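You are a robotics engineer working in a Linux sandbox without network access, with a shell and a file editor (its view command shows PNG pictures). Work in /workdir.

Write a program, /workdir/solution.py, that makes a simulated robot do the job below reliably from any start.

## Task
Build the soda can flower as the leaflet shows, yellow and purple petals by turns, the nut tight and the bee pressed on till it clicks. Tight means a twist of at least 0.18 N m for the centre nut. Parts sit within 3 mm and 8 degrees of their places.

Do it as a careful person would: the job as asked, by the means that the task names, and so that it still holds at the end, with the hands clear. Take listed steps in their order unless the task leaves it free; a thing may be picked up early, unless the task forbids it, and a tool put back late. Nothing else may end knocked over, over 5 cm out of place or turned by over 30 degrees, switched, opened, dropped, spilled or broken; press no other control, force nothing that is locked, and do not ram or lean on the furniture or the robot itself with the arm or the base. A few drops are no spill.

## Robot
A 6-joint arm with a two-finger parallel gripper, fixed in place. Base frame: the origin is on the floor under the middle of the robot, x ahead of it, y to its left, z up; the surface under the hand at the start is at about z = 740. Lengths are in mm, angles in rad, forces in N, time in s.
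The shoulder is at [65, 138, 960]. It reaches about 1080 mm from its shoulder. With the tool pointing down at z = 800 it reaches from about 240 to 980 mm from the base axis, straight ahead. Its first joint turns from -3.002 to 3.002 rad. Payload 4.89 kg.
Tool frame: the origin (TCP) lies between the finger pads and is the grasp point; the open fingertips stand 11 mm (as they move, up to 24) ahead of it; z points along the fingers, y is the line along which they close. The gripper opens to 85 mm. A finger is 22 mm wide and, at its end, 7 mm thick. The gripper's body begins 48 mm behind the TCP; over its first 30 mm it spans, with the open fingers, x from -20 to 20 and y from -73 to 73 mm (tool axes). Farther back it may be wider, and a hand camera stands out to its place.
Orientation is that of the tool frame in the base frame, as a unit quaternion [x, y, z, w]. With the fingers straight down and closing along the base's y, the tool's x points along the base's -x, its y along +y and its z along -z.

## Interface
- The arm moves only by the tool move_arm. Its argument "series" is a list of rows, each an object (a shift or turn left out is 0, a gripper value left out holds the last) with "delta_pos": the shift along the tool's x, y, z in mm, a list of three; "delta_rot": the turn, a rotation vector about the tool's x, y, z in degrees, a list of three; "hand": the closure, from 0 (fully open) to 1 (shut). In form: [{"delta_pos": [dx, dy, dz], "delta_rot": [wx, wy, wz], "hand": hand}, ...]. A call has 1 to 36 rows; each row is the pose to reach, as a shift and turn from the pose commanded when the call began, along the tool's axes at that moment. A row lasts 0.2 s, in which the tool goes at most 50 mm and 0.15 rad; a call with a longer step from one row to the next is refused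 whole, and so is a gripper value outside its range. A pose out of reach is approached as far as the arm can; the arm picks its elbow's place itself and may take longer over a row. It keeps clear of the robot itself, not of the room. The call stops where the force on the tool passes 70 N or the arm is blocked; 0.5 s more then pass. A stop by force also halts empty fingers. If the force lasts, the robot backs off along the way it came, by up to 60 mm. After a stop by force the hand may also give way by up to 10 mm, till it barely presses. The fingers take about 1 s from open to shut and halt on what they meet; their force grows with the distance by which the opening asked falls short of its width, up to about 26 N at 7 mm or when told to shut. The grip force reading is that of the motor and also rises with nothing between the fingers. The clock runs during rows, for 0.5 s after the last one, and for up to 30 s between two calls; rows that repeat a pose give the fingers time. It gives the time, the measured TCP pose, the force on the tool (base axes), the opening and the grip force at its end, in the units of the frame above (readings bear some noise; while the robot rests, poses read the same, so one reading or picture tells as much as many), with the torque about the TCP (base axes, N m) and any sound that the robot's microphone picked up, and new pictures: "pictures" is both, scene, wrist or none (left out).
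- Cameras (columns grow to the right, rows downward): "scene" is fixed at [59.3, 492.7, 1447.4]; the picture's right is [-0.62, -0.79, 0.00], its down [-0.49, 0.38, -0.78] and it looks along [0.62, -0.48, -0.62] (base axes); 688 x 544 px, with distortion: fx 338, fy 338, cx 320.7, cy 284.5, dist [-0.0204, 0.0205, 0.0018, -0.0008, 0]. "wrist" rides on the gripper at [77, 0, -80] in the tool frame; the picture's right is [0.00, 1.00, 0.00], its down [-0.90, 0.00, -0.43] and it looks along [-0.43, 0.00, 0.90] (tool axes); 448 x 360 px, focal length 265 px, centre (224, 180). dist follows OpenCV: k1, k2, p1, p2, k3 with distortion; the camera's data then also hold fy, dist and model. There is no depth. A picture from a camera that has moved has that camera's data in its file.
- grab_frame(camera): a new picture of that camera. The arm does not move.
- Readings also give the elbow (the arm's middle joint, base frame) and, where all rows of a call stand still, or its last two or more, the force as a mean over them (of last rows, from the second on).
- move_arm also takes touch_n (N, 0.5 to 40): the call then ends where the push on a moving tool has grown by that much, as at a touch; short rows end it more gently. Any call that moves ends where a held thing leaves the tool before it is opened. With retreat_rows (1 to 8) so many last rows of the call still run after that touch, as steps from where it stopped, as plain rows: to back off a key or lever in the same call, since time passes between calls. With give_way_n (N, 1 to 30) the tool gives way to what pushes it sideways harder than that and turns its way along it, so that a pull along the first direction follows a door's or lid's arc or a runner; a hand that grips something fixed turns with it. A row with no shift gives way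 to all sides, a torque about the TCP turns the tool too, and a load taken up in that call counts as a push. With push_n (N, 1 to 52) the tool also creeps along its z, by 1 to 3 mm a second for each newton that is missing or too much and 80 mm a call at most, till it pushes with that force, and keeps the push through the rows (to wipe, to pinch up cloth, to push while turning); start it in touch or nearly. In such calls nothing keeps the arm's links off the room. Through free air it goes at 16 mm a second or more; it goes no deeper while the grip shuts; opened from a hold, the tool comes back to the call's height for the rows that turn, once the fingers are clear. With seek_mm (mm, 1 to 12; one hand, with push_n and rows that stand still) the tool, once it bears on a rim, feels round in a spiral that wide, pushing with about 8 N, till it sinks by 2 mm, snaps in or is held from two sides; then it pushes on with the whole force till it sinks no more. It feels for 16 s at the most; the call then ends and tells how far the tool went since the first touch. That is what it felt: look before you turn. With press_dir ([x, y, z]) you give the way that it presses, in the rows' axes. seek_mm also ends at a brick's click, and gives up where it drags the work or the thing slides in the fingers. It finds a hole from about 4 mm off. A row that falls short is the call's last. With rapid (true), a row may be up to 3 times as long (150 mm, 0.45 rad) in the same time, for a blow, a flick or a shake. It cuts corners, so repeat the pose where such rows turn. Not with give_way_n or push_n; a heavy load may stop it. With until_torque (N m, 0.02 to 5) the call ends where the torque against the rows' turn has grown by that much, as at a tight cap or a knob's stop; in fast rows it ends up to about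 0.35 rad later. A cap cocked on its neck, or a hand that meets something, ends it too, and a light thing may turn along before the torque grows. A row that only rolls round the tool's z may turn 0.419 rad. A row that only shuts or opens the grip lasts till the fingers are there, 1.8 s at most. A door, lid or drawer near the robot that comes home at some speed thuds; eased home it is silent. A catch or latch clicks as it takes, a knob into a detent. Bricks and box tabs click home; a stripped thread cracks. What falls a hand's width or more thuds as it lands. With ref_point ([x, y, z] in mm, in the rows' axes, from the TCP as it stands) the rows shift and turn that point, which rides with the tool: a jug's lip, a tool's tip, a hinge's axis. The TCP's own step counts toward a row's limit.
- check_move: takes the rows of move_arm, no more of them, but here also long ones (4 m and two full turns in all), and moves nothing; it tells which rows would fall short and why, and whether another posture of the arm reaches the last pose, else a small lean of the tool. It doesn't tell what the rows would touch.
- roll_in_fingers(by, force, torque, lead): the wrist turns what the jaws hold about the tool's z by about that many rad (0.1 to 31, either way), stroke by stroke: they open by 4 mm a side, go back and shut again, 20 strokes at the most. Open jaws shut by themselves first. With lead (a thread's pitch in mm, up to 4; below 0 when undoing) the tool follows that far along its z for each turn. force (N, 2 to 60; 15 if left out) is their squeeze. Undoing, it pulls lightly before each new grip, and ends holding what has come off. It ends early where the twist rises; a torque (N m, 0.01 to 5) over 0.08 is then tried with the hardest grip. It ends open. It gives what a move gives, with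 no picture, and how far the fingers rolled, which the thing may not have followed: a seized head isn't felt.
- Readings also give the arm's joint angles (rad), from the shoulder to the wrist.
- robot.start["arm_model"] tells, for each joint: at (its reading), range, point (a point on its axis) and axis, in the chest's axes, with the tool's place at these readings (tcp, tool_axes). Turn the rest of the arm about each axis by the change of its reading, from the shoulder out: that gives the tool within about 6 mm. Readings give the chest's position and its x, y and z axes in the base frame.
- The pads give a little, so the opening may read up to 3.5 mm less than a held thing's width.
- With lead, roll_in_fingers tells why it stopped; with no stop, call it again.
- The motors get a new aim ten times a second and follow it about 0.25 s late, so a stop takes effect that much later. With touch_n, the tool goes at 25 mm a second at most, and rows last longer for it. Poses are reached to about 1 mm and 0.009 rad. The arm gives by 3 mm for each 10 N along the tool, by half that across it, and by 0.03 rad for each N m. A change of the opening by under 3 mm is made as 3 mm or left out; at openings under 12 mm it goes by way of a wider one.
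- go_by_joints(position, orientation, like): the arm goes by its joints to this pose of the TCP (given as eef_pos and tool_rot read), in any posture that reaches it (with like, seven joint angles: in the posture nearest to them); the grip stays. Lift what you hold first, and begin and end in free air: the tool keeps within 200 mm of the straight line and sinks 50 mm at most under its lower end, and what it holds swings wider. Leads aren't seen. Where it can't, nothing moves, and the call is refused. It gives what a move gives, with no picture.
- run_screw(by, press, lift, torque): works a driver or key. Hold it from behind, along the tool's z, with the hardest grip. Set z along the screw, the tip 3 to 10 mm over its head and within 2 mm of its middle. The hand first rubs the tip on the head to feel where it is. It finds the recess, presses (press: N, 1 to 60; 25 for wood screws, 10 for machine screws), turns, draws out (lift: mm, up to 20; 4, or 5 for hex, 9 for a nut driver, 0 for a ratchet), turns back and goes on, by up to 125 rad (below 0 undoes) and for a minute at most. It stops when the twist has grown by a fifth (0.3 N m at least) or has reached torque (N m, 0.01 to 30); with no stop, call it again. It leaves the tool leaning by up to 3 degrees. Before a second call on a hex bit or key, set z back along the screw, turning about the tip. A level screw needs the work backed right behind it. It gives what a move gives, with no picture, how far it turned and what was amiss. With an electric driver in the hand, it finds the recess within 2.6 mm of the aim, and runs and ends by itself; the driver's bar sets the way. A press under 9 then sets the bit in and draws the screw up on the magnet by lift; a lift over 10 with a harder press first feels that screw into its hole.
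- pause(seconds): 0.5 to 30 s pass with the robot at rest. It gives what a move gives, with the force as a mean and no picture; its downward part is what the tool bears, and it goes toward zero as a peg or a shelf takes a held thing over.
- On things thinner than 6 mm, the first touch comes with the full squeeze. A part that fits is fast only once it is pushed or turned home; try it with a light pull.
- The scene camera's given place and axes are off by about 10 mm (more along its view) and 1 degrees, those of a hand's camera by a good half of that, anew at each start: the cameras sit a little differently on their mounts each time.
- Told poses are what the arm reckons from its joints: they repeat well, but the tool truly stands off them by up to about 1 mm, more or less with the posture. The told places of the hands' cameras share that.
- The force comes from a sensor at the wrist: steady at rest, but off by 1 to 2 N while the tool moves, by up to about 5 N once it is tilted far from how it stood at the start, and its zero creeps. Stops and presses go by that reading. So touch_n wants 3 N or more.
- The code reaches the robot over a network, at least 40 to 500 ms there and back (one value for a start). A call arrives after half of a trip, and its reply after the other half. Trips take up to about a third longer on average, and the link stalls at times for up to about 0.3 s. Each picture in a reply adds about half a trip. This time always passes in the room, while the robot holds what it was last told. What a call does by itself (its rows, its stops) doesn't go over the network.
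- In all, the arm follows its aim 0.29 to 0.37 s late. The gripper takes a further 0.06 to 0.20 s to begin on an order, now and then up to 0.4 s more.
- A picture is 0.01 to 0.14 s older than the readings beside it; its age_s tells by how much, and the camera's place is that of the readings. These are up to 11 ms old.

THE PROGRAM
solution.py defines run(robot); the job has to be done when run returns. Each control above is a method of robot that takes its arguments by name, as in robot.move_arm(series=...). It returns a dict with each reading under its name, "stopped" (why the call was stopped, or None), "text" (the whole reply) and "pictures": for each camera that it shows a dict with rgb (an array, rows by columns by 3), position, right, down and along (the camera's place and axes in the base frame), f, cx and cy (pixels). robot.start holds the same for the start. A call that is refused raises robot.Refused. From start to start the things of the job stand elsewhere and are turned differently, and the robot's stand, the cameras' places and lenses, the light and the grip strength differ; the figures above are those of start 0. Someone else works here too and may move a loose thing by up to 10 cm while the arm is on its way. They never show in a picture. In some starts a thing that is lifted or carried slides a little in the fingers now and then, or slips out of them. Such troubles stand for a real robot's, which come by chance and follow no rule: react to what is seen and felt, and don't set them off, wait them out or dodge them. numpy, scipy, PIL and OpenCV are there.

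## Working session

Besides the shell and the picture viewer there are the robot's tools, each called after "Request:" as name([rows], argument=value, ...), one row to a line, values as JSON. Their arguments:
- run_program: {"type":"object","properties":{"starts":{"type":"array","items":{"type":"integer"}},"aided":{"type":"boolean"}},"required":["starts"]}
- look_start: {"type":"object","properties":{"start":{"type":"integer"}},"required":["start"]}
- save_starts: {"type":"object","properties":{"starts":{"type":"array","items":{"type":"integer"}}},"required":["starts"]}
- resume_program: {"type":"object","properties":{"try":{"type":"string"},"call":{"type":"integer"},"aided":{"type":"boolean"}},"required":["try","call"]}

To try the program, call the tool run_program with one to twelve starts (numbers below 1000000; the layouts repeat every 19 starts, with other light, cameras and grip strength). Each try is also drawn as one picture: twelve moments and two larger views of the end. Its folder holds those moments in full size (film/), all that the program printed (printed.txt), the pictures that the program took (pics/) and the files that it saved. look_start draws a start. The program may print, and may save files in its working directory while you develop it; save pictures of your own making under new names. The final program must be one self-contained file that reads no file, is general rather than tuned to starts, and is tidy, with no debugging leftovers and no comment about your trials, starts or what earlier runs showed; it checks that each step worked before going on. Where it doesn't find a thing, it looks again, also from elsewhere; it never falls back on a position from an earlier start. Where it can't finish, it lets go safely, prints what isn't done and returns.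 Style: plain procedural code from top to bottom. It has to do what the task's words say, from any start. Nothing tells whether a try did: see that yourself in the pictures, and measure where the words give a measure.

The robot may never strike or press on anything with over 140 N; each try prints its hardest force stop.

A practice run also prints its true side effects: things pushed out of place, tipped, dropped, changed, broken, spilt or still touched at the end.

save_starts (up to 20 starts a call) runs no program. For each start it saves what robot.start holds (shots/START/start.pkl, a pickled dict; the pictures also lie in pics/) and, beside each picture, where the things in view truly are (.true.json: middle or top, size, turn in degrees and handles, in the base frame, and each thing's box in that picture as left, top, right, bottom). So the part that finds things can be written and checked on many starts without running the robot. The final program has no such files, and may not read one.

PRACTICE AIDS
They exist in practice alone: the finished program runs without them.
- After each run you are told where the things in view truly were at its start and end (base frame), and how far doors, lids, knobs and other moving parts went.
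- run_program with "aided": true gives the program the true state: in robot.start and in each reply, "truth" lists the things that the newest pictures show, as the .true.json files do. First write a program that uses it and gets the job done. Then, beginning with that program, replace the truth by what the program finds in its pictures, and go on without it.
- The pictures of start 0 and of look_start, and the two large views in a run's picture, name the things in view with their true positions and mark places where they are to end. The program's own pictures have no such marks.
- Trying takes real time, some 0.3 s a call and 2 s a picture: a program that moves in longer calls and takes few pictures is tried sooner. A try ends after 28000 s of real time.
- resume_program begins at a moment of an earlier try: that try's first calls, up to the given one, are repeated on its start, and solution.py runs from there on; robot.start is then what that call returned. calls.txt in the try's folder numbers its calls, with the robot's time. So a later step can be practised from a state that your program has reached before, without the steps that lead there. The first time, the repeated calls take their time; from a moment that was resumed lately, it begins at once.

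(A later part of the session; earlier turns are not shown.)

```bash
cd /workdir && cat src/50_survey.py src/60_plan.py
```

```text
# ---------------------------------------------------------------- finding the parts

CELL = 6.0
GRID = np.stack(np.meshgrid(np.arange(180, 1230, CELL), np.arange(-860, 600, CELL), [TABLE_Z], indexing="ij"), -1)[:, :, 0]
NEEDED = {"stand": 1, "hub": 1, "spacer": 3, "leaves": 2, "calyx": 1, "dome": 1, "nut": 1, "bee": 1, "yellow": 5, "purple": 5}
PETALS = ("yellow", "purple")
TUMBLED = {"petal on its side": PETALS, "petal on edge": PETALS, "overturned petal": PETALS, "spacer on its side": ("spacer",),
           "overturned nut": ("nut",), "overturned dome": ("dome",), "overturned leaves": ("leaves",)}


def cell_of(point):
    index = np.round((np.asarray(point)[:2] - GRID[0, 0, :2]) / CELL).astype(int)
    return tuple(np.clip(index, 0, np.array(GRID.shape[:2]) - 1))


def morph(mask, operation, radius):
    return cv2.morphologyEx(mask.astype(np.uint8), operation, disc(round(radius / CELL))) > 0


def map_table(views):
    """Maps where the table is, where it is bare, and where wood, paper or something big stands on it."""
    labels = np.array([labels_at(view, GRID) for view in views])
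    seen = np.maximum((labels != HIDDEN).sum(0), 1)
    bare = morph(among(labels, "table").sum(0) > 0.2 * seen, cv2.MORPH_OPEN, 6)
    _, patches, stats, _ = cv2.connectedComponentsWithStats(bare.astype(np.uint8))
    bare = patches == 1 + stats[1:, cv2.CC_STAT_AREA].argmax()
    corners = cv2.boxPoints(cv2.minAreaRect(cv2.findNonZero(bare.astype(np.uint8))))
    top = cv2.fillConvexPoly(np.zeros(bare.shape, np.uint8), np.round(corners).astype(np.int32), 1) > 0
    covered = top & ~morph(bare, cv2.MORPH_OPEN, 12)
    big = morph(morph(covered, cv2.MORPH_OPEN, 80), cv2.MORPH_DILATE, 36) & covered
    wood = sum(among(labels_at(view, GRID + 19 * UP), "wood") for view in views) > 0.55 * seen
    state.table = SimpleNamespace(top=top, bare=bare, big=big, wood=wood, white=among(labels, "white grey").sum(0) > 0.5 * seen)


def views_of(point, views, count):
    """The nearest views that show the point and what is round it."""
    showing = [view for view in views if np.mean(labels_at(view, point + ring(25, 0, 6)) != HIDDEN) > 0.8]
    return sorted(showing, key=lambda view: np.linalg.norm(view.eye - point))[:count]


def seeds_for(kind, views):
    """Places on the table where patches of the part's colours lie."""
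    near_table = morph(state.table.bare, cv2.MORPH_DILATE, 72) & ~state.table.big & (state.table.top | (kind not in TUMBLED))
    seeds = []
    for names, height, least, most in SHAPES[kind].seeds:
        points = np.array([point for view in views for point in blobs(view, names, TABLE_Z + height, least, most)
                           if near_table[cell_of(point)] and angle_between(view.eye - point, UP) < 58])
        while len(points):
            near = np.linalg.norm(points[:, None] - points, axis=2) < 8 + np.sqrt(least) / 6
            group = near[near.sum(1).argmax()]
            seeds.append(points[group].mean(0))
            points = points[~group]
    return seeds


def middle_of(kind, pose):
    return pose[0] + pose[1] @ SHAPES[kind].middle


def spread_of(kind, shift, twist):
    """How far a loose part may be off a guess: three shifts and three turns."""
    shape = SHAPES[kind]
    return [shift, shift, 0.2 + 0.7 * shift * shape.play, twist * shape.play, twist * shape.play, twist if shape.period else 0]


def search_part(kind, seed, views):
    """The best match for a part near the seed, from the colours alone."""
    shape = SHAPES[kind]
    turns = [(attitude(yaw, pitch, roll), z) for pitch, roll, z in shape.rests
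             for yaw in np.arange(0, shape.period or 1, 3 if kind == "hub" else 12)]
    guesses = [(level(seed, TABLE_Z + z) + shift - R @ shape.middle, R)
               for R, z in turns for shift in [0 * UP, *ring(4.5, 0, 6), *ring(9, 0, 10)]]
    return search_pose(shape.marks, guesses, views, spread_of(kind, 2.8, 5))


def mirrored(pose):
    """A petal on its side, with its blade to the other side of its knob."""
    across = unit(np.cross(UP, pose[1][:, 2]))
    return pose[0], (np.eye(3) - 2 * np.outer(across, across)) @ pose[1] * [1, -1, 1]


def measure_part(kind, pose, views):
    """Fits a loose part to the views; gives how sure the fit is, and the pose. A blade on edge shows by its edges alone."""
    shape, on_edge, fits = SHAPES[kind], kind == "petal on its side", []
    for p, R in [pose, mirrored(pose)] if on_edge else [pose]:
        for yaw in range(-24, 25, 8) if kind in TUMBLED else (0,):
            guess = p + (R - attitude(yaw) @ R) @ shape.middle, attitude(yaw) @ R
            share, fitted = fit_pose(shape.outline, guess, views, spread_of(kind, 4, 5.5), reaches=(3, 2, 1.5))
            edges = share * edge_share(blade_outline, fitted, views) ** 0.5 if on_edge else 0.5 + 0.5 * share
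            fits.append((pose_match(shape.marks, fitted, views) ** 2 * edges, fitted))
    return max(fits, key=lambda fit: fit[0])


def find_parts(kind, views, least, count=4):
    """All parts of a kind that the views show, the surest first; each is fitted to so many views."""
    found = []
    for seed in seeds_for(kind, views):
        near = views_of(seed, views, count)
        score, pose = search_part(kind, seed, near) if near else (0, None)
        if score ** 2 > least:
            score, pose = measure_part(kind, pose, near)
            found.append(SimpleNamespace(kind=kind, score=score, pose=pose, stray=False))
    parts = []
    for part in sorted(found, key=lambda part: -part.score):
        if part.score > least and all(apart(middle_of(kind, part.pose), middle_of(kind, other.pose)) > 18 for other in parts):
            parts.append(part)
    return parts


def knobs_among(spots, views, size):
    """The middles of the brown lumps of about this size among the points, the clearest first."""
    browns = colour_match([(size * np.vstack([np.eye(3), -np.eye(3)]), "brown black")], spots, np.eye(3)[None], views)
    spots, browns, knobs = spots[browns > 0.4], browns[browns > 0.4], []
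    browns = browns * colour_match([(ring(16, 0, 8), ANY_BUT["brown"].replace("black", ""))], spots, np.eye(3)[None], views)
    while len(knobs) < 30 and browns.any():
        distances = np.linalg.norm(spots - spots[browns.argmax()], axis=1)
        knobs.append(spots[(distances < 8) & (browns > 0.9 * browns.max())].mean(0))
        browns = browns * (distances > 10)
    return knobs


def petal_among(spots, views, known):
    """A petal that lies anyhow with its knob among the points, if the views show one; known are the feet of the other petals."""
    turns = np.array([attitude(yaw, pitch, roll) for yaw in range(0, 360, 6) for pitch in range(-62, 50, 8) for roll in range(-170, 180, 20)])
    fits = []
    for knob in knobs_among(spots, views, 4.5)[:4]:
        feet = knob - KNOB_HEIGHT / 2 * turns[:, :, 2]
        sunken = feet[:, 2] + (turns[:, 2] @ PETAL["hull"].T).min(1) < TABLE_Z - 5
        likely = np.argsort(sunken - edge_match(blade_edges(np.arange(16, 66, 5.0)), feet, turns, views))[:33]
        fits += [fit_pose(whole_petal_outline, (feet[index], turns[index]), views, [2, 2, 2, 5, 5, 5]) for index in likely]
    fits = [(share, pose) for share, pose in fits if share > 0.6 and all(np.linalg.norm(pose[0] - foot) > 8 for foot in known)]
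    if not fits:
        return None
    share, pose = max(fits, key=lambda fit: fit[0])
    kind = PETALS[0] if pose[1][2, 2] > 0.55 else "petal on edge" if pose[1][2, 2] > -0.7 else "overturned petal"
    return SimpleNamespace(kind=kind, score=share, pose=pose, stray=True)


# ---------------------------------------------------------------- calibration

def calibrate(views, hub):
    """Finds how the camera really sits on the hand from the hub's slots; gives the views that showed them, and the misfit."""
    def hub_pose(x):
        return hub.pose[0] + [x[6], x[7], 0.0], turn([0, 0, x[8]]) @ hub.pose[1]

    points, tangents = hub_outline(UP)
    sightings = []
    for view in views:
        place_camera(view, state.mount)
        seeds = [hub.pose[0]] + [seed for seed in blobs(view, "wood white", TABLE_Z + 12, 6500, 15000) if apart(seed, hub.pose[0]) < 40]
        score, pose = max((search_part("hub", seed, [view]) for seed in seeds), key=lambda fit: fit[0])
        share, (p, R) = fit_pose(hub_outline, pose, [view], [5, 5, 15, 1, 1, 3], reaches=(4, 2.5, 2, 1.5))
        if score > 0.5 and share > 0.6:
            R = R @ turn([0, 0, -36 * round(heading(hub.pose[1].T @ R[:, 0]) / 36)])
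            pixels, normals, weight = edges_near(view, points @ R.T + p, tangents @ R.T, 1.5)
            sightings.append((view, pixels, normals, weight * (labels_at(view, points @ R.T + p) != HIDDEN)))

    def misfit(x):
        p, R = hub_pose(x)
        errors = [x[:6] / [8, 8, 12, 0.7, 0.7, 0.7]]
        for view, pixels, normals, weight in sightings:
            place_camera(view, x[:6])
            errors.append(((project(view, points @ R.T + p) - pixels) * normals).sum(1) * weight)
        return np.concatenate(errors)

    result = least_squares(misfit, np.r_[state.mount, 0, 0, 0], loss="soft_l1", f_scale=0.5)
    state.mount, hub.pose = result.x[:6], hub_pose(result.x)
    return [sighting[0] for sighting in sightings], np.median(abs(result.fun))


# ---------------------------------------------------------------- keeping clear

ROOMY = 10.0


def spheres_of(kind, pose):
    bulk = np.array(SHAPES[kind].bulk, float)
    return np.column_stack([bulk[:, :3] @ pose[1].T + pose[0], bulk[:, 3]])


def footprint(spheres, margin):
    mask = np.zeros(GRID.shape[:2], np.uint8)
    for sphere in spheres:
        cv2.circle(mask, [int(index) for index in cell_of(sphere)[::-1]], round((sphere[3] + margin) / CELL), 1, -1)
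    return mask > 0


def scenery(without=None, built=None):
    """Spheres round the stand, what is built on it and the loose parts."""
    things = [("stand", (state.stand, np.eye(3)))]
    things += [(kind, shifted(pose, state.stand)) for kind, pose in (state.built.values() if built is None else built)]
    things += [(part.kind, part.pose) for part in state.loose if part is not without]
    return np.vstack([spheres_of(kind, pose) for kind, pose in things])


def map_obstacles():
    """Fills racks, leaning leaflets, the wall and all unknown things with points."""
    table = state.table
    solid = table.top & ~table.bare
    rack = morph(solid & table.wood & ~table.big, cv2.MORPH_OPEN, 6)
    for part in state.loose:
        rack &= part.kind in PETALS or ~footprint(spheres_of(part.kind, part.pose), 8 if part.kind in TUMBLED else 14)
    other = solid & ~footprint(scenery(), 14) & ~morph(rack, cv2.MORPH_DILATE, 18)
    near_clutter = morph(table.big & table.wood, cv2.MORPH_DILATE, 150) & ~morph(table.big, cv2.MORPH_DILATE, 18)
    slim = morph(other & near_clutter & morph(table.top, cv2.MORPH_ERODE, 48), cv2.MORPH_OPEN, 6)
    other = morph(other, cv2.MORPH_OPEN, 12) | morph(slim, cv2.MORPH_DILATE, 18)
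    paper = morph(other & table.big & (cv2.blur(table.white.astype(np.float32), (9, 9)) > 0.25), cv2.MORPH_DILATE, 6)
    other |= paper
    height = np.where(other, 910.0, np.where(rack, 758.0, 0.0))
    depth = np.zeros(paper.shape[1])
    for row in range(len(paper)):
        depth = (depth + CELL) * other[row]
        height[row] = np.where(paper[row], np.minimum(TABLE_Z + 1.8 * depth, 1020), height[row])
    wall = np.nonzero(table.bare.any(1))[0].max() + 2
    height[wall:wall + 1] = 1400
    tops = np.column_stack([GRID[height > 0][:, :2], height[height > 0]])
    rim = height - cv2.erode(height, np.ones((3, 3), np.uint8)) > 15
    sides = [GRID[rim & (height > z)] + (z - TABLE_Z) * UP for z in range(750, 1400, 10)]
    state.obstacles = cKDTree(np.vstack([tops, *sides, [(0, 0, 0)]]))


def hand_spheres(gap):
    """Spheres round the hand in the tool frame; the first twelve are the fingertips."""
    half, tip = gap / 2, fingertip(gap)
    spheres = [(x, s * (half + 3.5), tip - z, 3.5) for s in (-1, 1) for x in (-7.5, 0, 7.5) for z in (3.5, 11)]
    for s in (-1, 1):
        spheres += [(x, s * (half + 7), tip - 22, 7) for x in (-5, 5)]
        spheres += [(0, s * (half + 12), tip - 38, 13), (0, s * max(half + 16, 38), -38, 18),
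                    (0, s * (40 + 0.15 * gap), -62, 22), (0, s * 18, -68, 22), (-38, s * 9, -104, 20)]
    return np.array(spheres + [(0, 0, z, 42) for z in (-112, -145, -180, -212)] + [(82, 0, -92, 27), (52, 0, -104, 20)])


def clearance(pose, gap, spheres, load=None):
    """Room in mm round hand, wrist and load at a tool pose; below zero where it collides or is out of reach."""
    p, R = pose
    _, last, spare, links = arm_posture(p, R)
    if spare < 0 or abs(last) > 172:
        return -1000.0
    body = hand_spheres(gap) if load is None else np.vstack([hand_spheres(gap), load])
    centres = np.vstack([p + body[:, :3] @ R.T, links])
    room = np.minimum(state.obstacles.query(centres, distance_upper_bound=120)[0], centres[:, 2] - TABLE_Z)
    room = np.minimum(room, (cdist(centres, spheres[:, :3]) - spheres[:, 3]).min(1)) - np.r_[body[:, 3], [60] * len(links)]
    room[:12] = np.where(room[:12] < 2, 4 * room[:12] + 4, room[:12] + 10)
    return room.min()


def within_reach(pose, z, pull=0.0):
    """The pose lifted to the height z and drawn towards the robot until the arm reaches it."""
    inward = -unit(level(pose[0] - state.shoulder, 0))
    p = level(pose[0], max(z, pose[0][2])) + pull * inward
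    for _ in range(25):
        if -np.inf < arm_posture(p, pose[1])[2] < 12:
            p = p + 12 * inward
    return p, pose[1]


def way_out(pose, back, z, pull):
    """Via poses that draw a low hand back along its fingers and then lift it to the height z."""
    drawn = backed(pose, back * (pose[0][2] < 900))
    return [drawn, within_reach(drawn, z, pull)]


def pace(leg):
    """The length of a row on this leg: short where the hand is low and near the stand."""
    near = any(p[2] < 960 and apart(p, state.stand) < 280 for p, _ in poses_between(*leg))
    return 24.0 if near else 45.0


def travel(goal, gap=None, look=False):
    """Goes to a tool pose by the first way that has room; tells whether the arm got there."""
    start, spheres = state.aim, scenery()
    load = spheres_of(state.load.kind, state.load.held) if state.load else None
    gaps = np.linspace(finger_gap() if gap is None else gap, finger_gap(), 3)

    def room_at(pose):
        changing = np.ptp(gaps) > 2 and np.linalg.norm(pose[0] - start[0]) < 250
        return min(clearance(pose, width, spheres, load) for width in gaps[:3 if changing else 1])

    wanted = min(18, room_at(start) - 1, room_at(goal) - 1)
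    ways = [[]] + [way_out(start, backs[0], z, pull) + way_out(goal, backs[1], z, pull)[::-1]
                   for backs in ((0, 0), (130, 0), (0, 130), (130, 130))
                   for pull in (0, 60, 160) for z in (max(start[0][2], goal[0][2], 880), 1010, 1070)]
    best_room, best_legs = -np.inf, None
    for way in ways:
        corners = [start]
        for via in way:
            if min(np.linalg.norm(via[0] - other[0]) for other in (corners[-1], goal)) > 3:
                corners.append(via)
        legs = list(zip(corners, corners[1:] + [goal]))
        room = min(room_at(pose) for leg in legs for pose in poses_between(*leg, step=18))
        if room > best_room:
            best_room, best_legs = room, legs
        if room >= wanted:
            break
    poses = [pose for leg in best_legs for pose in poses_between(*leg, pace(leg)) + [leg[1]]]
    return best_room > min(wanted, 0) - 3 and run_poses(poses, gap=gap, look=look)


def roomiest(options, room_of):
    """Of (penalty, choice) pairs the choice with the least penalty, counting lack of room as one too."""
    best_cost, best = np.inf, None
    for penalty, choice in sorted(options, key=lambda option: option[0]):
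        if penalty >= best_cost:
            break
        room = room_of(choice)
        if room > 0 and penalty + 3 * max(0.0, ROOMY - room) < best_cost:
            best_cost, best = penalty + 3 * max(0.0, ROOMY - room), choice
    return best, best_cost


def in_shade(target, towards_eye, spheres):
    """Whether one of the spheres hides the target from this direction."""
    offsets = spheres[:, :3] - target
    along = offsets @ towards_eye
    return ((along > 35) & (np.linalg.norm(offsets - along[:, None] * towards_eye, axis=1) < spheres[:, 3] + 16)).any()


def viewpoint(target, towards_eye, distance, gap=85):
    """A free tool pose whose camera looks at the target from about this direction, past the flower if it is on the table."""
    options, spheres = [], scenery()
    for yaw in range(-180, 180, 20):
        for pitch in (-30, -18, -6, 6, 18, 28):
            R = downward(yaw, pitch)
            back = -R @ CAMERA_AXES[:, 2]
            penalty = angle_between(back, towards_eye) + 0.04 * swing(R, state.aim[1]) + 70 * (target[2] < 790 and in_shade(target, back, spheres))
            options += [(penalty + 0.15 * extra, (target + (distance + extra) * back - R @ CAMERA_AT, R)) for extra in (0, 50, 110)]
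    return roomiest(options, lambda pose: clearance(pose, gap, spheres) - 10)[0]


# ---------------------------------------------------------------- the flower's plan

STACK = [("spacer", 52), ("leaves", 68), ("spacer", 80), ("leaves", 96), ("spacer", 108), ("calyx", 124), ("hub", 140)]
SEATS = {"dome": 153.5, "nut": 167.5, "bee": 184.0}


def slot_pose(index, hub):
    return compose(hub, (SLOT_RADIUS * spoke(36 * index) + HUB_THICK * UP, attitude(36 * index)))


def whole_flower():
    """All parts up to the petals at their places, relative to the stand."""
    stack = [(kind, (z * UP, attitude(state.axis))) for kind, z in STACK]
    return stack + [(PETALS[index % 2], slot_pose(index, stack[-1][1])) for index in range(10)]


def hub_pose():
    return shifted(state.built["hub"][1], state.stand)


def places_for(kind):
    """The poses on the flower that the part may take now, each with its name."""
    if kind in PETALS:
        return [(index, slot_pose(index, hub_pose())) for index in range(PETALS.index(kind), 10, 2) if index not in state.built]
    yaw = heading(hub_pose()[1][:, 0]) if "hub" in state.built else state.axis
    period = 72 if kind == "bee" else SHAPES[kind].period or 12
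    return [(kind, (level(state.stand, STEM_TOP + 5), attitude(yaw + offset))) for offset in range(0, 360, period)]


def grips_for(part, to_place):
    """Tool poses in the part's frame by which it can be taken, each with a penalty.

    Between its neighbours on the hub a petal has room only with the fingers in line with its blade.
    """
    shape = SHAPES[part.kind]
    tip = fingertip(shape.width)
    if part.kind in PETALS:
        yaws = [(side + offset, abs(offset) / 2) for side in (90, 270) for offset in (0, -12, 12)]
        yaws = yaws if to_place else [(yaw, 0) for yaw in range(0, 360, 15)]
    elif part.kind == "leaves":
        yaws = [(side + offset, abs(offset) / 3) for side in (0, 180) for offset in (0, -15, 15, -30, 30)]
    elif part.kind == "bee":
        yaws = [(0, 0), (180, 0)]
    else:
        yaws = [(yaw, 0) for yaw in range(0, 360, 12)]
    grips = []
    for pitch in (0, -10, 10, -20, 20):
        point = (shape.tips + max(0.0, 11 * np.sin(np.radians(abs(pitch))) - 1)) * UP
        for yaw, penalty in yaws:
            R = downward(yaw, pitch)
            grips.append((penalty + abs(pitch) * (1.0 if part.kind in PETALS else 2.5), (point - tip * R[:, 2], R)))
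    return grips


def turning_grips(part):
    """Like grips_for, for a tumbled part; the camera has to be on the side that comes up."""
    shape, grips = SHAPES[part.kind], []
    for back, edge in shape.turns:
        up = unit(part.pose[1][2] - (part.pose[1][2] @ back) * back)
        for rank, lean in enumerate(np.radians(shape.leans)):
            z, wide = -np.cos(lean) * up - np.sin(lean) * back, np.cos(lean) * back - np.sin(lean) * up
            point = edge * back + (shape.tips + 22 * np.sin(lean)) * up + 11 * wide
            grips += [(3 * rank + 40 * (1 - s), (point - fingertip(shape.width) * z, np.column_stack([s * wide, np.cross(z, s * wide), z])))
                      for s in (-1, 1)]
    return grips


def blade_grips(part):
    """Like grips_for, by the upper half of a blade that stands on edge."""
    side, grips = np.sign(part.pose[1][2, 1]), []
    normal = unit(np.array([-0.2, -0.2 * side, 1.0]))
    for x in (42, 34, 50):
        for lean in (0, -15, 15, -30, 30, -50, 50):
            z = turn(lean * normal) @ unit(np.array([0, -side, -0.2]))
            tip = blade([x], [side])[0] + 9 * z
            grips += [((abs(x - 42) + abs(lean)) / 3, (tip - fingertip(0) * z, np.column_stack([np.cross(y, z), y, z]))) for y in (normal, -normal)]
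    return grips


def failures_near(pose, distance):
    return sum(np.linalg.norm(pose[0] - tried[0]) < distance and swing(pose[1], tried[1]) < 25 for tried in state.failed)


def grip_room(part, grip, spheres):
    tool = compose(part.pose, grip)
    return min(clearance(backed(tool, distance), SHAPES[part.kind].opening, spheres) for distance in (0, 15, 35, 60))


def place_room(kind, tool, spheres):
    gap = SHAPES[kind].opening if kind in (*PETALS, *TUMBLED) else SHAPES[kind].width
    return min(clearance(pose, gap, spheres) for pose in (shifted(tool, UP), shifted(tool, 30 * UP), backed(tool, 20), backed(tool, 40)))


def choose_grip(part, places=None, built=None):
    """The best grip that has room on the table and, if places are given, at one of them; and its cost."""
    spheres = scenery(part, built)

    def room_of(grip):
        room = grip_room(part, grip, spheres) if failures_near(compose(part.pose, grip), 10) < 2 else -1.0
        if room > 0 and places and not any(place_room(part.kind, compose(pose, grip), spheres) > 0 for _, pose in places):
            return -1.0
        return room

    def awkwardness(grip):
        tool = compose(part.pose, grip)
        return abs(arm_posture(*tool)[1]) / 60 + 15 * failures_near(tool, 15)

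    if part.kind in TUMBLED:
        grips = blade_grips(part) if part.kind == "petal on edge" else turning_grips(part)
    else:
        grips = grips_for(part, bool(places))
    return roomiest([(penalty + awkwardness(grip), grip) for penalty, grip in grips], room_of)


def elbow_room(without=None):
    """For each place on the table, a penalty for being cramped, near the flower or awkward to reach; and the bare room round it."""
    bare = state.table.bare & ~footprint(scenery(without), 0)
    room = cv2.distanceTransform(np.pad(bare, 1).astype(np.uint8), cv2.DIST_L2, 5)[1:-1, 1:-1] * CELL
    return (np.maximum(0, 105 - room) + np.maximum(0, 290 - np.linalg.norm(GRID - state.stand, axis=2))
            + np.maximum(0, abs(np.hypot(GRID[..., 0], GRID[..., 1]) - 620) - 170)) / 2, room


def free_spots():
    """Bare places on the table, each with a penalty."""
    penalty, room = elbow_room()
    cost = np.where(room > 45, np.linalg.norm(GRID - state.aim[0], axis=2) / 25 + penalty, np.inf)[::7, ::7].ravel()
    return [(cost[index], GRID[::7, ::7].reshape(-1, 3)[index]) for index in np.argsort(cost)[:50] if cost[index] < np.inf]


def resting_place(part):
    """The best pose in which to set the held part on the table, such that it is easy to take again."""
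    shape, spots, spheres, options = SHAPES[part.kind], free_spots(), scenery() + [0, 0, 0, 10], []
    tips = np.array([(x, s * (shape.opening / 2 + 7), fingertip(shape.width)) for x in (-11, 11) for s in (-1, 1)])
    hull = np.vstack([shape.hull, (tips - part.held[0]) @ part.held[1]])
    for penalty, pitch, roll in shape.downs:
        for yaw in range(0, 360, 20):
            R = attitude(yaw, pitch, roll)
            facing = heading(R[:, 0] if abs(R[2, 2]) > 0.7 else -R[:, 2])
            foot = level(-R @ (shape.hull.mean(0)), 1 - (hull @ R[2]).min())
            if (R @ part.held[1].T)[2, 2] < -0.1:
                options += [(penalty + cost + abs(wrap(facing - heading(spot))) / 20, (spot + foot, R)) for cost, spot in spots]

    def room_of(pose):
        room = min(ROOMY, place_room(part.kind, compose(pose, inverse(part.held)), spheres)) - 7 * failures_near(pose, 120)
        on_its_side = TUMBLED.get(part.kind) == PETALS and pose[1][2, 2] < 0.7
        return -1 if room > 0 and on_its_side and choose_grip(SimpleNamespace(kind="petal on its side", pose=pose))[1] > 40 else room

    return roomiest(options, room_of)[0]


def pushes_for(part):
    """The ways in which the part can slide to a better place: a penalty, where the fingertips begin, and their stroke."""
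    body, others, cramped = spheres_of(part.kind, part.pose), scenery(part), elbow_room(part)[0]
    inland, pushes = morph(state.table.top, cv2.MORPH_ERODE, 40), []

    def room(shift):
        centres = body[:, :3] + shift
        return (np.minimum(state.obstacles.query(centres)[0], (cdist(centres, others[:, :3]) - others[:, 3]).min(1)) - body[:, 3]).min()

    for way in spoke(np.arange(0, 360, 20)):
        offsets = body[:, :3] - part.pose[0]
        in_lane = abs(offsets @ np.cross(UP, way)) < body[:, 3] + 12
        behind = max([8.0, *(body[:, 3] - offsets @ way)[in_lane]]) + 14
        for length in (30, 60, 100):
            if min(room(s * way) for s in range(10, length + 1, 10)) > min(0, room(0 * way)) - 3 and inland[cell_of(part.pose[0] + length * way)]:
                penalty = cramped[cell_of(part.pose[0] + length * way)] + behind / 3
                pushes.append((penalty, level(part.pose[0] - behind * way, TABLE_Z), (length + min(behind, 30) - 8) * way))
    return pushes


def choose_push(part):
    """The best tool pose from which shut fingers can push the part into the open, and their stroke."""
    options, spheres, others = [], scenery(), scenery(part)
    leaning = [(lean, turn(lean * spoke(side + 90)) @ downward(yaw + side))
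               for lean in (20, 28, 35, 42, 48, 57) for side in range(0, 360, 15) for yaw in range(0, 360, 90)]
    for penalty, start, stroke in pushes_for(part):
        for lean, R in [(0, downward(yaw + heading(stroke))) for yaw in range(0, 360, 90)] + leaning:
            tool = start + (3 + 11 * np.sin(np.radians(lean))) * UP - fingertip(0) * R[:, 2], R
            options.append((penalty + lean / 3, (tool, stroke)))

    def room_of(push):
        tool, stroke = push
        room = -1 if failures_near(tool, 20) else clearance(tool, 0, spheres)
        return room if room < 0 else min(*[clearance(backed(tool, distance), 0, spheres) for distance in (20, 45, 70)],
                                         *[clearance(shifted(tool, share * stroke), 0, others) for share in (0, 0.3, 0.6, 1)])

    return roomiest(options, room_of)[0]
```

```bash
cd /workdir && sed -n 1,380p src/70_actions.py
```

```text
# ---------------------------------------------------------------- looking

SURVEY = ([(410, y, -12) for y in (280, 80, -120, -320, -520)] + [(570, y, -12) for y in (-520, -320, -120, 80, 280)]
          + [(690, 280, 3), (700, 80, 3), (700, -120, 3), (690, -320, 3), (660, -520, 8)])
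EDGES = ([(270, y, 0.3) for y in (320, 110, -100, -310, -520)] + [(480, -700, -0.3), (760, -680, -0.7)]
         + [(1000, y, -0.7) for y in (-420, -120, 180)] + [(760, 420, -0.4), (480, 420, -0.2)])


def go(pose, gap=None, look=False):
    """Travels to the pose; gives the view from there if asked for."""
    if not travel(pose, gap, look):
        raise Setback("the arm found no way through")
    return take_view(state.reply) if look else None


def look_from(target, towards_eye, distance, gap=85):
    pose = viewpoint(target, towards_eye, distance, gap)
    return [take_view(state.reply)] if pose and travel(pose, gap, look=True) else []


def rise():
    """Draws the hand back and up, clear of all that is on the table."""
    move(backed(state.aim, 30), step=15)
    for _ in range(3):
        if travel(within_reach((state.aim[0], downward(lean_and_yaw(*state.aim)[1])), 1060)):
            return
        feel(backed(state.aim, 50), force=6)
    feel(within_reach(state.aim, 1060), force=8)


def look_round():
    """Takes pictures of the whole table from above."""
    rise()
    replies = []
    for x, y, pitch in SURVEY:
        R = downward(0, pitch)
        if move((np.array([x, y, 1130.0]) - R @ CAMERA_AT, R), gap=85, look=True):
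            replies.append(state.reply)
    if state.tint is None:
        state.tint = table_tint([reply["pictures"]["wrist"]["rgb"] for reply in replies[:10]])
    return [take_view(reply) for reply in replies]


def flower_spheres():
    return np.vstack([np.zeros((0, 4))] + [spheres_of(kind, shifted(pose, state.stand)) for kind, pose in state.built.values()])


def blank_out(view):
    """Marks as hidden what the flower covers in the view."""
    for sphere in flower_spheres():
        depth = (sphere[:3] - view.eye) @ view.axes[:, 2]
        if depth > 40:
            middle = [int(v) for v in project(view, sphere[:3])]
            cv2.circle(view.labels, middle, int(view.f * (sphere[3] + 5) / depth), HIDDEN, -1)
    return view


def still_needed(kind):
    return NEEDED[kind] - sum(built == kind for built, _ in state.built.values())


def is_missing(kind):
    """Whether a part that could be of this kind is neither built in nor known to lie on the table."""
    def short_of(kinds):
        return sum(map(still_needed, kinds)) > sum(part.kind in kinds or TUMBLED.get(part.kind) == kinds for part in state.loose)

    return kind != "stand" and short_of(TUMBLED.get(kind, (kind,))) and (kind not in PETALS or short_of(PETALS))


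def take_stock(views):
    """Finds the loose parts in the views."""
    for view in views:
        blank_out(view)
    state.loose = [part for kind in NEEDED if kind != "stand" and still_needed(kind) > 0
                   for part in find_parts(kind, views, SHAPES[kind].sure)[:still_needed(kind)]]


def is_new(part):
    return all(apart(a, b) > 16 for other in state.loose
               for a, b in [(part.pose[0], other.pose[0]), (middle_of(part.kind, part.pose), middle_of(other.kind, other.pose))])


def candidates(views, least):
    """The missing parts, upright or fallen over, that the views seem to show; the likeliest first."""
    parts = [part for kind in filter(is_missing, SHAPES) for part in find_parts(kind, views, least * SHAPES[kind].sure)]
    return sorted(filter(is_new, parts), key=lambda part: -part.score / SHAPES[part.kind].sure)


def stray_petal(middle, reach, heights, views):
    """A petal that lies anyhow round this place, clear of all that is known."""
    spheres = scenery()
    spheres = spheres[np.linalg.norm(spheres[:, :2] - middle[:2], axis=1) < 1.5 * reach + 20]
    across = np.arange(-reach, reach + 1, 2.0)
    spots = middle + np.stack(np.meshgrid(across, across, heights), -1).reshape(-1, 3)
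    for sphere in spheres:
        spots = spots[np.linalg.norm(spots - sphere[:3], axis=1) > sphere[3] + 2.5]
    known = [part.pose[0] for part in state.loose] + [pose[0] + state.stand for _, pose in state.built.values()]
    return petal_among(spots, views, known)


def look_at(middle, away, within=50):
    """Looks closely at a place on the table, from all round if need be; tells whether a missing part lies there."""
    views = []
    for sides in ((-35, 35), (130, -130)):
        views += [blank_out(view) for side in sides for view in look_from(middle, UP + 0.7 * spoke(away + side), 180)]
        found = [part for part in candidates(views, 1) if apart(middle_of(part.kind, part.pose), middle) < within]
        if found:
            break
    if not found and len(views) > 2 and any(map(is_missing, PETALS)):
        found = list(filter(None, [stray_petal(level(middle, TABLE_Z), within + 10, range(6, 46, 2), views)]))
    state.loose += found[:1]
    if not found:
        state.failed.append((middle, np.eye(3)))
    return bool(found)


def looks_in_vain(point):
    return failures_near((point, np.eye(3)), 25)


def look_closer(views):
    """Looks closely at whatever may be a missing part."""
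    for likely in sorted(candidates(views, 0.6), key=lambda part: looks_in_vain(middle_of(part.kind, part.pose)))[:7]:
        if is_missing(likely.kind) and is_new(likely):
            look_at(middle_of(likely.kind, likely.pose), heading(likely.pose[1][:, 2]))


def look_for_knobs(views):
    """Looks closely at the brown lumps on the table that belong to nothing known."""
    open_table = morph(state.table.bare, cv2.MORPH_CLOSE, 45) & ~morph(state.table.big, cv2.MORPH_ERODE, 6)
    open_table &= np.linalg.norm(GRID - state.stand, axis=2) > 66
    knobs = knobs_among(np.vstack([GRID[open_table] + z * UP for z in (7, 15, 23, 31)]), views, 2)
    knobs = [knob for knob in knobs if all(apart(knob, part.pose[0]) > 14 for part in state.loose)]
    for knob in sorted(knobs, key=looks_in_vain)[:6]:
        if any(map(is_missing, PETALS)):
            look_at(knob, heading(knob - state.stand))


def complete_stock(views):
    """Searches for the parts that the views did not show: fallen over, on the flower, under it or at the table's edges."""
    look_closer(views)
    if "hub" in state.built:
        clear_flower()
    if any(map(is_missing, SHAPES)):
        sights = [(np.array([x, y, TABLE_Z]), UP + lean * spoke(heading((x, y))), 370) for x, y, lean in EDGES]
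        sights += [(state.stand + 90 * spoke(side), UP + 0.9 * spoke(side), 290) for side in range(30, 360, 60)]
        views = [blank_out(view) for sight in sights for view in look_from(*sight)] + views
        look_closer(views)
        look_for_knobs(views)


def get_bearings():
    """Maps the table, calibrates the camera and finds the stand and the parts."""
    views = look_round()
    for calibrated in (False, True):
        map_table(views)
        stands, hubs = (find_parts(kind, views, 0.3, 4 if calibrated else 1) for kind in ("stand", "hub"))
        if not stands or not hubs:
            raise Setback("the stand or the hub is not in sight")
        state.stand = level(stands[0].pose[0], TABLE_Z)
        take_stock(views)
        map_obstacles()
        if not calibrated:
            middle = hubs[0].pose[0] + HUB_THICK * UP
            close = [view for side in (-90, 0, 90)
                     for view in look_from(middle, UP - 0.45 * spoke(heading(middle) + side), 190)]
            for _ in range(3):
                used, error = calibrate(close + views_of(middle, views, 5), hubs[0])
            yaws = [heading(view.R[:, 0]) for view in used]
            if len(used) < 4 or error > 0.6 or np.linalg.norm(spoke(np.array(yaws)).mean(0)) > 0.92:
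                raise Setback("the camera is not calibrated")
            for view in views:
                place_camera(view, state.mount)
    complete_stock(views)
    map_obstacles()
    state.axis = arm_posture(state.stand + 200 * UP, downward())[0] + 18


def unblocked(outline, pose, spheres):
    """The outline without the points that the spheres hide from the eye."""
    centres = (spheres[:, :3] - pose[0]) @ pose[1]

    def seen(eye):
        points, tangents = outline(eye)
        offsets = centres - points[:, None]
        along = (offsets * unit(eye - points)[:, None]).sum(2)
        free = ~((along > spheres[:, 3]) & ((offsets ** 2).sum(2) - along ** 2 < spheres[:, 3] ** 2)).any(1)
        return points[free], tangents[free]

    return seen


def in_the_way(view):
    """Spheres round all that may hide a part of the flower in this view."""
    held = [spheres_of(state.load.kind, compose((view.p, view.R), state.load.held))] if state.load else []
    return np.vstack([flower_spheres(), *held])


def track_stand(views):
    """Follows the pot and its stem; tells whether the views, and the newest by itself, show them."""
    guess = state.stand, np.eye(3)
    outline = unblocked(lambda eye: joined(stand_outline(eye), stem_outline(eye)), guess, in_the_way(views[0]))
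    share, pose = fit_pose(outline, guess, views, [3, 3, 0.3, 0.01, 0.01, 0.01])
    if min(share, edge_share(outline, pose, views[-1:])) < 0.3:
        return False
    state.stand = level(pose[0], TABLE_Z)
    return True


def set_hub(pose, colours):
    """Notes where the hub is, and the petals in its slots."""
    state.stand = level(pose[0], TABLE_Z)
    hub = (pose[0][2] - TABLE_Z) * UP, attitude(heading(pose[1][:, 0]))
    state.built = {name: entry for name, entry in state.built.items() if name not in range(10)}
    state.built["hub"] = "hub", hub
    state.built.update({index: (colour, slot_pose(index, hub)) for index, colour in colours.items()})


def track_hub(views):
    """Follows the hub on the stem, and the petals with it; tells whether the views show it."""
    colours = {index: state.built[index][0] for index in range(10) if index in state.built}
    free = [index for index in range(10) if index not in colours]
    p, R = hub_pose()
    spheres, fits = in_the_way(views[-1]), []
    spheres = spheres[spheres[:, 2] > p[2] + 9]
    for shifts in ([0 * UP], ring(5, 0, 6)):
        for guess in [(p + shift, attitude(yaw) @ R) for shift in shifts for yaw in range(-16, 17, 4)]:
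            outline = unblocked(lambda eye: hub_outline(eye, free), guess, spheres)
            share, pose = fit_pose(outline, guess, views, [3, 3, 0.8, 0.3, 0.3, 3], reaches=(5, 3, 2, 1.5))
            fits.append((share * slot_match(pose, views), pose))
        score, pose = max(fits, key=lambda fit: fit[0])
        if score > 0.33:
            outline = unblocked(lambda eye: raised_hub_outline(eye, free), pose, spheres)
            _, pose = fit_pose(outline, pose, list(map(without_wood, views)), [1, 1, 0.8, 0.3, 0.3, 1.5], reaches=(2, 1.5, 1.5))
            set_hub(pose, colours)
            return True
    return False


def is_crooked(seat, views):
    """Whether the views show the petal at this seat too high or askew."""
    guesses = [compose(seat, (z * UP, attitude(0, pitch))) for z, pitch in ((0, 2), (4, 10), (7, 18), (2, -6), (3, -14), (5, -22), (7, -30))]
    share, pose = max((fit_pose(petal_outline, guess, views, [0.5, 0.5, 2, 1.5, 4, 2], seat[1]) for guess in guesses), key=lambda fit: fit[0])
    return share < 0.4 or pose[0][2] - seat[0][2] > 2.6 or swing(pose[1], seat[1]) > 7.5


def count_petals(views):
    """Reads from the views which slots hold which petals; yellow ones count as the even slots.

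    Once the nut clamps the hub, so that a petal can be drawn out safely, a crooked one does not count.
    """
    hub, colours = hub_pose(), {}
    for index in range(10):
        seats = [compose(slot_pose(index, hub), (z * UP, attitude(0, pitch))) for z, pitch in ((0, 4), (5, 11))]
        score, colour = max((pose_match(SHAPES[colour].marks[:2], seat, views), colour) for colour in PETALS for seat in seats)
        if score > 0.55 and not ("nut" in state.built and is_crooked(slot_pose(index, hub), views)):
            colours[index] = colour
    if sum(colour != PETALS[index % 2] for index, colour in colours.items()) > len(colours) / 2:
        hub, colours = (hub[0], hub[1] @ attitude(36)), {(index - 1) % 10: colour for index, colour in colours.items()}
    set_hub(hub, colours)


def is_seated(name, views):
    """Whether the views show a part of the stack at its place on the stem."""
    kind, pose = state.built[name]
    shape, (p, R) = SHAPES[kind], shifted(pose, state.stand)
    guesses = [(p, attitude(yaw) @ R) for yaw in ((0, -8, 8, -16, 16, -24, 24) if shape.period else (0,))]
    share, pose = max((fit_pose(shape.outline, guess, views, [0.5, 0.5, 1.5, 0.5, 0.5, 4]) for guess in guesses), key=lambda fit: fit[0])
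    return share > 0.35 and abs(pose[0][2] - p[2]) < 3.5 and pose_match(shape.marks[:1], pose, views) > 0.25


def track_flower(views):
    return track_hub(views) if "hub" in state.built else track_stand(views)


def stem_top(view):
    """Where the stem's end is, by a view from above and by what stands round it."""
    share, pose = fit_pose(stem_outline, (state.stand, np.eye(3)), [view], [1, 1, 0.01, 0.01, 0.01, 0.01], reaches=(3, 2, 1.5))
    seen = share > 0.55 and apart(pose[0], state.stand) < 2
    return level((pose[0] + state.stand) / 2 if seen else state.stand, STEM_TOP)


def find_flower(all_round=False):
    """Looks for the stand, or the hub once it is on, and counts the petals; gives the views."""
    kind, known = "hub" if "hub" in state.built else "stand", state.stand
    height, distance, marks = (894, 190, HUB_FROM_AFAR) if kind == "hub" else (850, 250, SHAPES[kind].marks)

    def look(sides, lean, distance):
        return [view for side in sides for view in look_from(level(state.stand, height), UP - lean * spoke(heading(state.stand) + side), distance)]

    for side in (0, -60, 60):
        views = look((side - 50, side + 50), 0.5, distance)
        if views and track_flower(views):
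            if all_round or "nut" in state.built:
                views += look((side + 110, side + 180, side - 110, side), 0.6, distance)
                track_flower(views)
            if kind == "hub":
                count_petals(views)
            return views
        state.stand = known
        wide, foot = look([side], 0.3, 310), hub_pose()[0] if kind == "hub" else known
        guesses = [(foot + [x, y, 0], np.eye(3)) for x in range(-130, 131, 5) for y in range(-130, 131, 5)]
        if wide:
            state.stand = level(search_pose(marks, guesses, wide + views, [3, 3, 0, 0, 0, 0])[1][0], TABLE_Z)
    state.stand = known
    raise Setback("the " + kind + " is not to be found")


def recheck(part, views):
    """Measures a loose part anew in close views; one that was found again after a doubt is doubted less."""
    shape, views = SHAPES[part.kind], list(map(blank_out, views))
    guesses = part.pose, search_pose(shape.marks, [part.pose], views, spread_of(part.kind, 2.3, 3))[1]
    score, pose = max((measure_part(part.kind, guess, views) for guess in guesses), key=lambda fit: fit[0])
    newest = max(pose_match(shape.marks, pose, views[-1:]) / 0.5, edge_share(shape.outline, pose, views[-1:]) / 0.35)
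    if min(score / (0.72 * shape.sure), newest) < 0.7 ** failures_near(part.pose, 10):
        state.failed.append(part.pose)
        raise Setback("the " + part.kind + " is not where it was")
    part.score, part.pose = score, pose


def check_hold(part, view):
    """Measures how the part sits in the fingers, unless an earlier view showed that better and it has not slid since."""
    shape, view = SHAPES[part.kind], in_hand(view)
    if part.kind in PETALS:
        outline, spread, view = held_petal_outline, [0.5, 0.3, 0.4, 0.7, 1.5, 3], without_wood(view)
    else:
        outline, spread = shape.outline, [1.5, 0.3, 0.7, 0.3, 1.5, 3 if shape.period else 0.01]
    (p, R), fits = part.gripped, []
    for slide in (0, 2.5, 4.5, 6.5):
        for yaw in (0, -5, 5, -10, 10) if shape.period and part.kind != "bee" else (0,):
            share, pose = fit_pose(outline, (p + slide * UP, R @ attitude(yaw)), [view], spread)
            fits.append((share - 0.005 * abs(yaw) - 0.08 * (slide > 0) - 0.06 * (pose[0][0] - p[0]) ** 2, share, pose))
    _, share, pose = max(fits, key=lambda fit: fit[0])
    if share > part.clearness or share > 0.6 and differs(pose, part.held):
        part.held, part.clearness = pose, share


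def differs(a, b):
    return np.linalg.norm(a[0] - b[0]) > 1.2 or swing(a[1], b[1]) > 2.5


def has_shifted(petal, view):
    """Whether the view shows that the held petal has turned or slid since it was measured."""
    (p, R), view, fits = petal.held, without_wood(in_hand(view)), []
    for slide, yaw in [(0, yaw) for yaw in (0, -3, 3, -6, 6, -10, 10)] + [(2.5, 0), (5, 0)]:
        share, pose = fit_pose(petal_top_outline, (p + slide * UP, R @ attitude(yaw)), [view], [0.3, 0.1, 0.2, 0.2, 0.3, 3])
        fits.append((share - 0.1 * (slide > 0), pose))
    return differs(max(fits, key=lambda fit: fit[0])[1], petal.held)


# ---------------------------------------------------------------- handling

def grip_pose(part, places):
    grip, _ = choose_grip(part, places)
    if grip is None:
        raise Setback("the " + part.kind + " cannot be gripped where it lies")
    return grip


def pick_up(part, places=None):
    """Looks closely at the part, grips it and lifts it."""
    shape, views = SHAPES[part.kind], []
    grip = grip_pose(part, places)
    if shape.play or part.kind in TUMBLED:
        side = part.pose[1][:, 1] * np.sign((state.aim[0] - part.pose[0]) @ part.pose[1][:, 1])
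        side = spoke(heading(part.pose[1][:, 2]) + 35) if part.kind in TUMBLED else side
        views += look_from(middle_of(part.kind, part.pose), UP + 0.8 * side, 170)
    tool = compose(part.pose, grip)
    wide = 60 if shape.play and clearance(backed(tool, 60), 60, scenery(part)) > 0 else shape.opening
    views.append(go(backed(tool, 60), wide, look=True))
    recheck(part, views)
    grip = grip_pose(part, places)
    go(backed(compose(part.pose, grip), 60), shape.opening)
    state.failed.append(compose(part.pose, grip))
    if not move(backed(compose(part.pose, grip), 22), step=20, look=True):
        raise Setback("the hand met something over the " + part.kind)
    recheck(part, views + [take_view(state.reply)])
    take_hold(part, grip)
```

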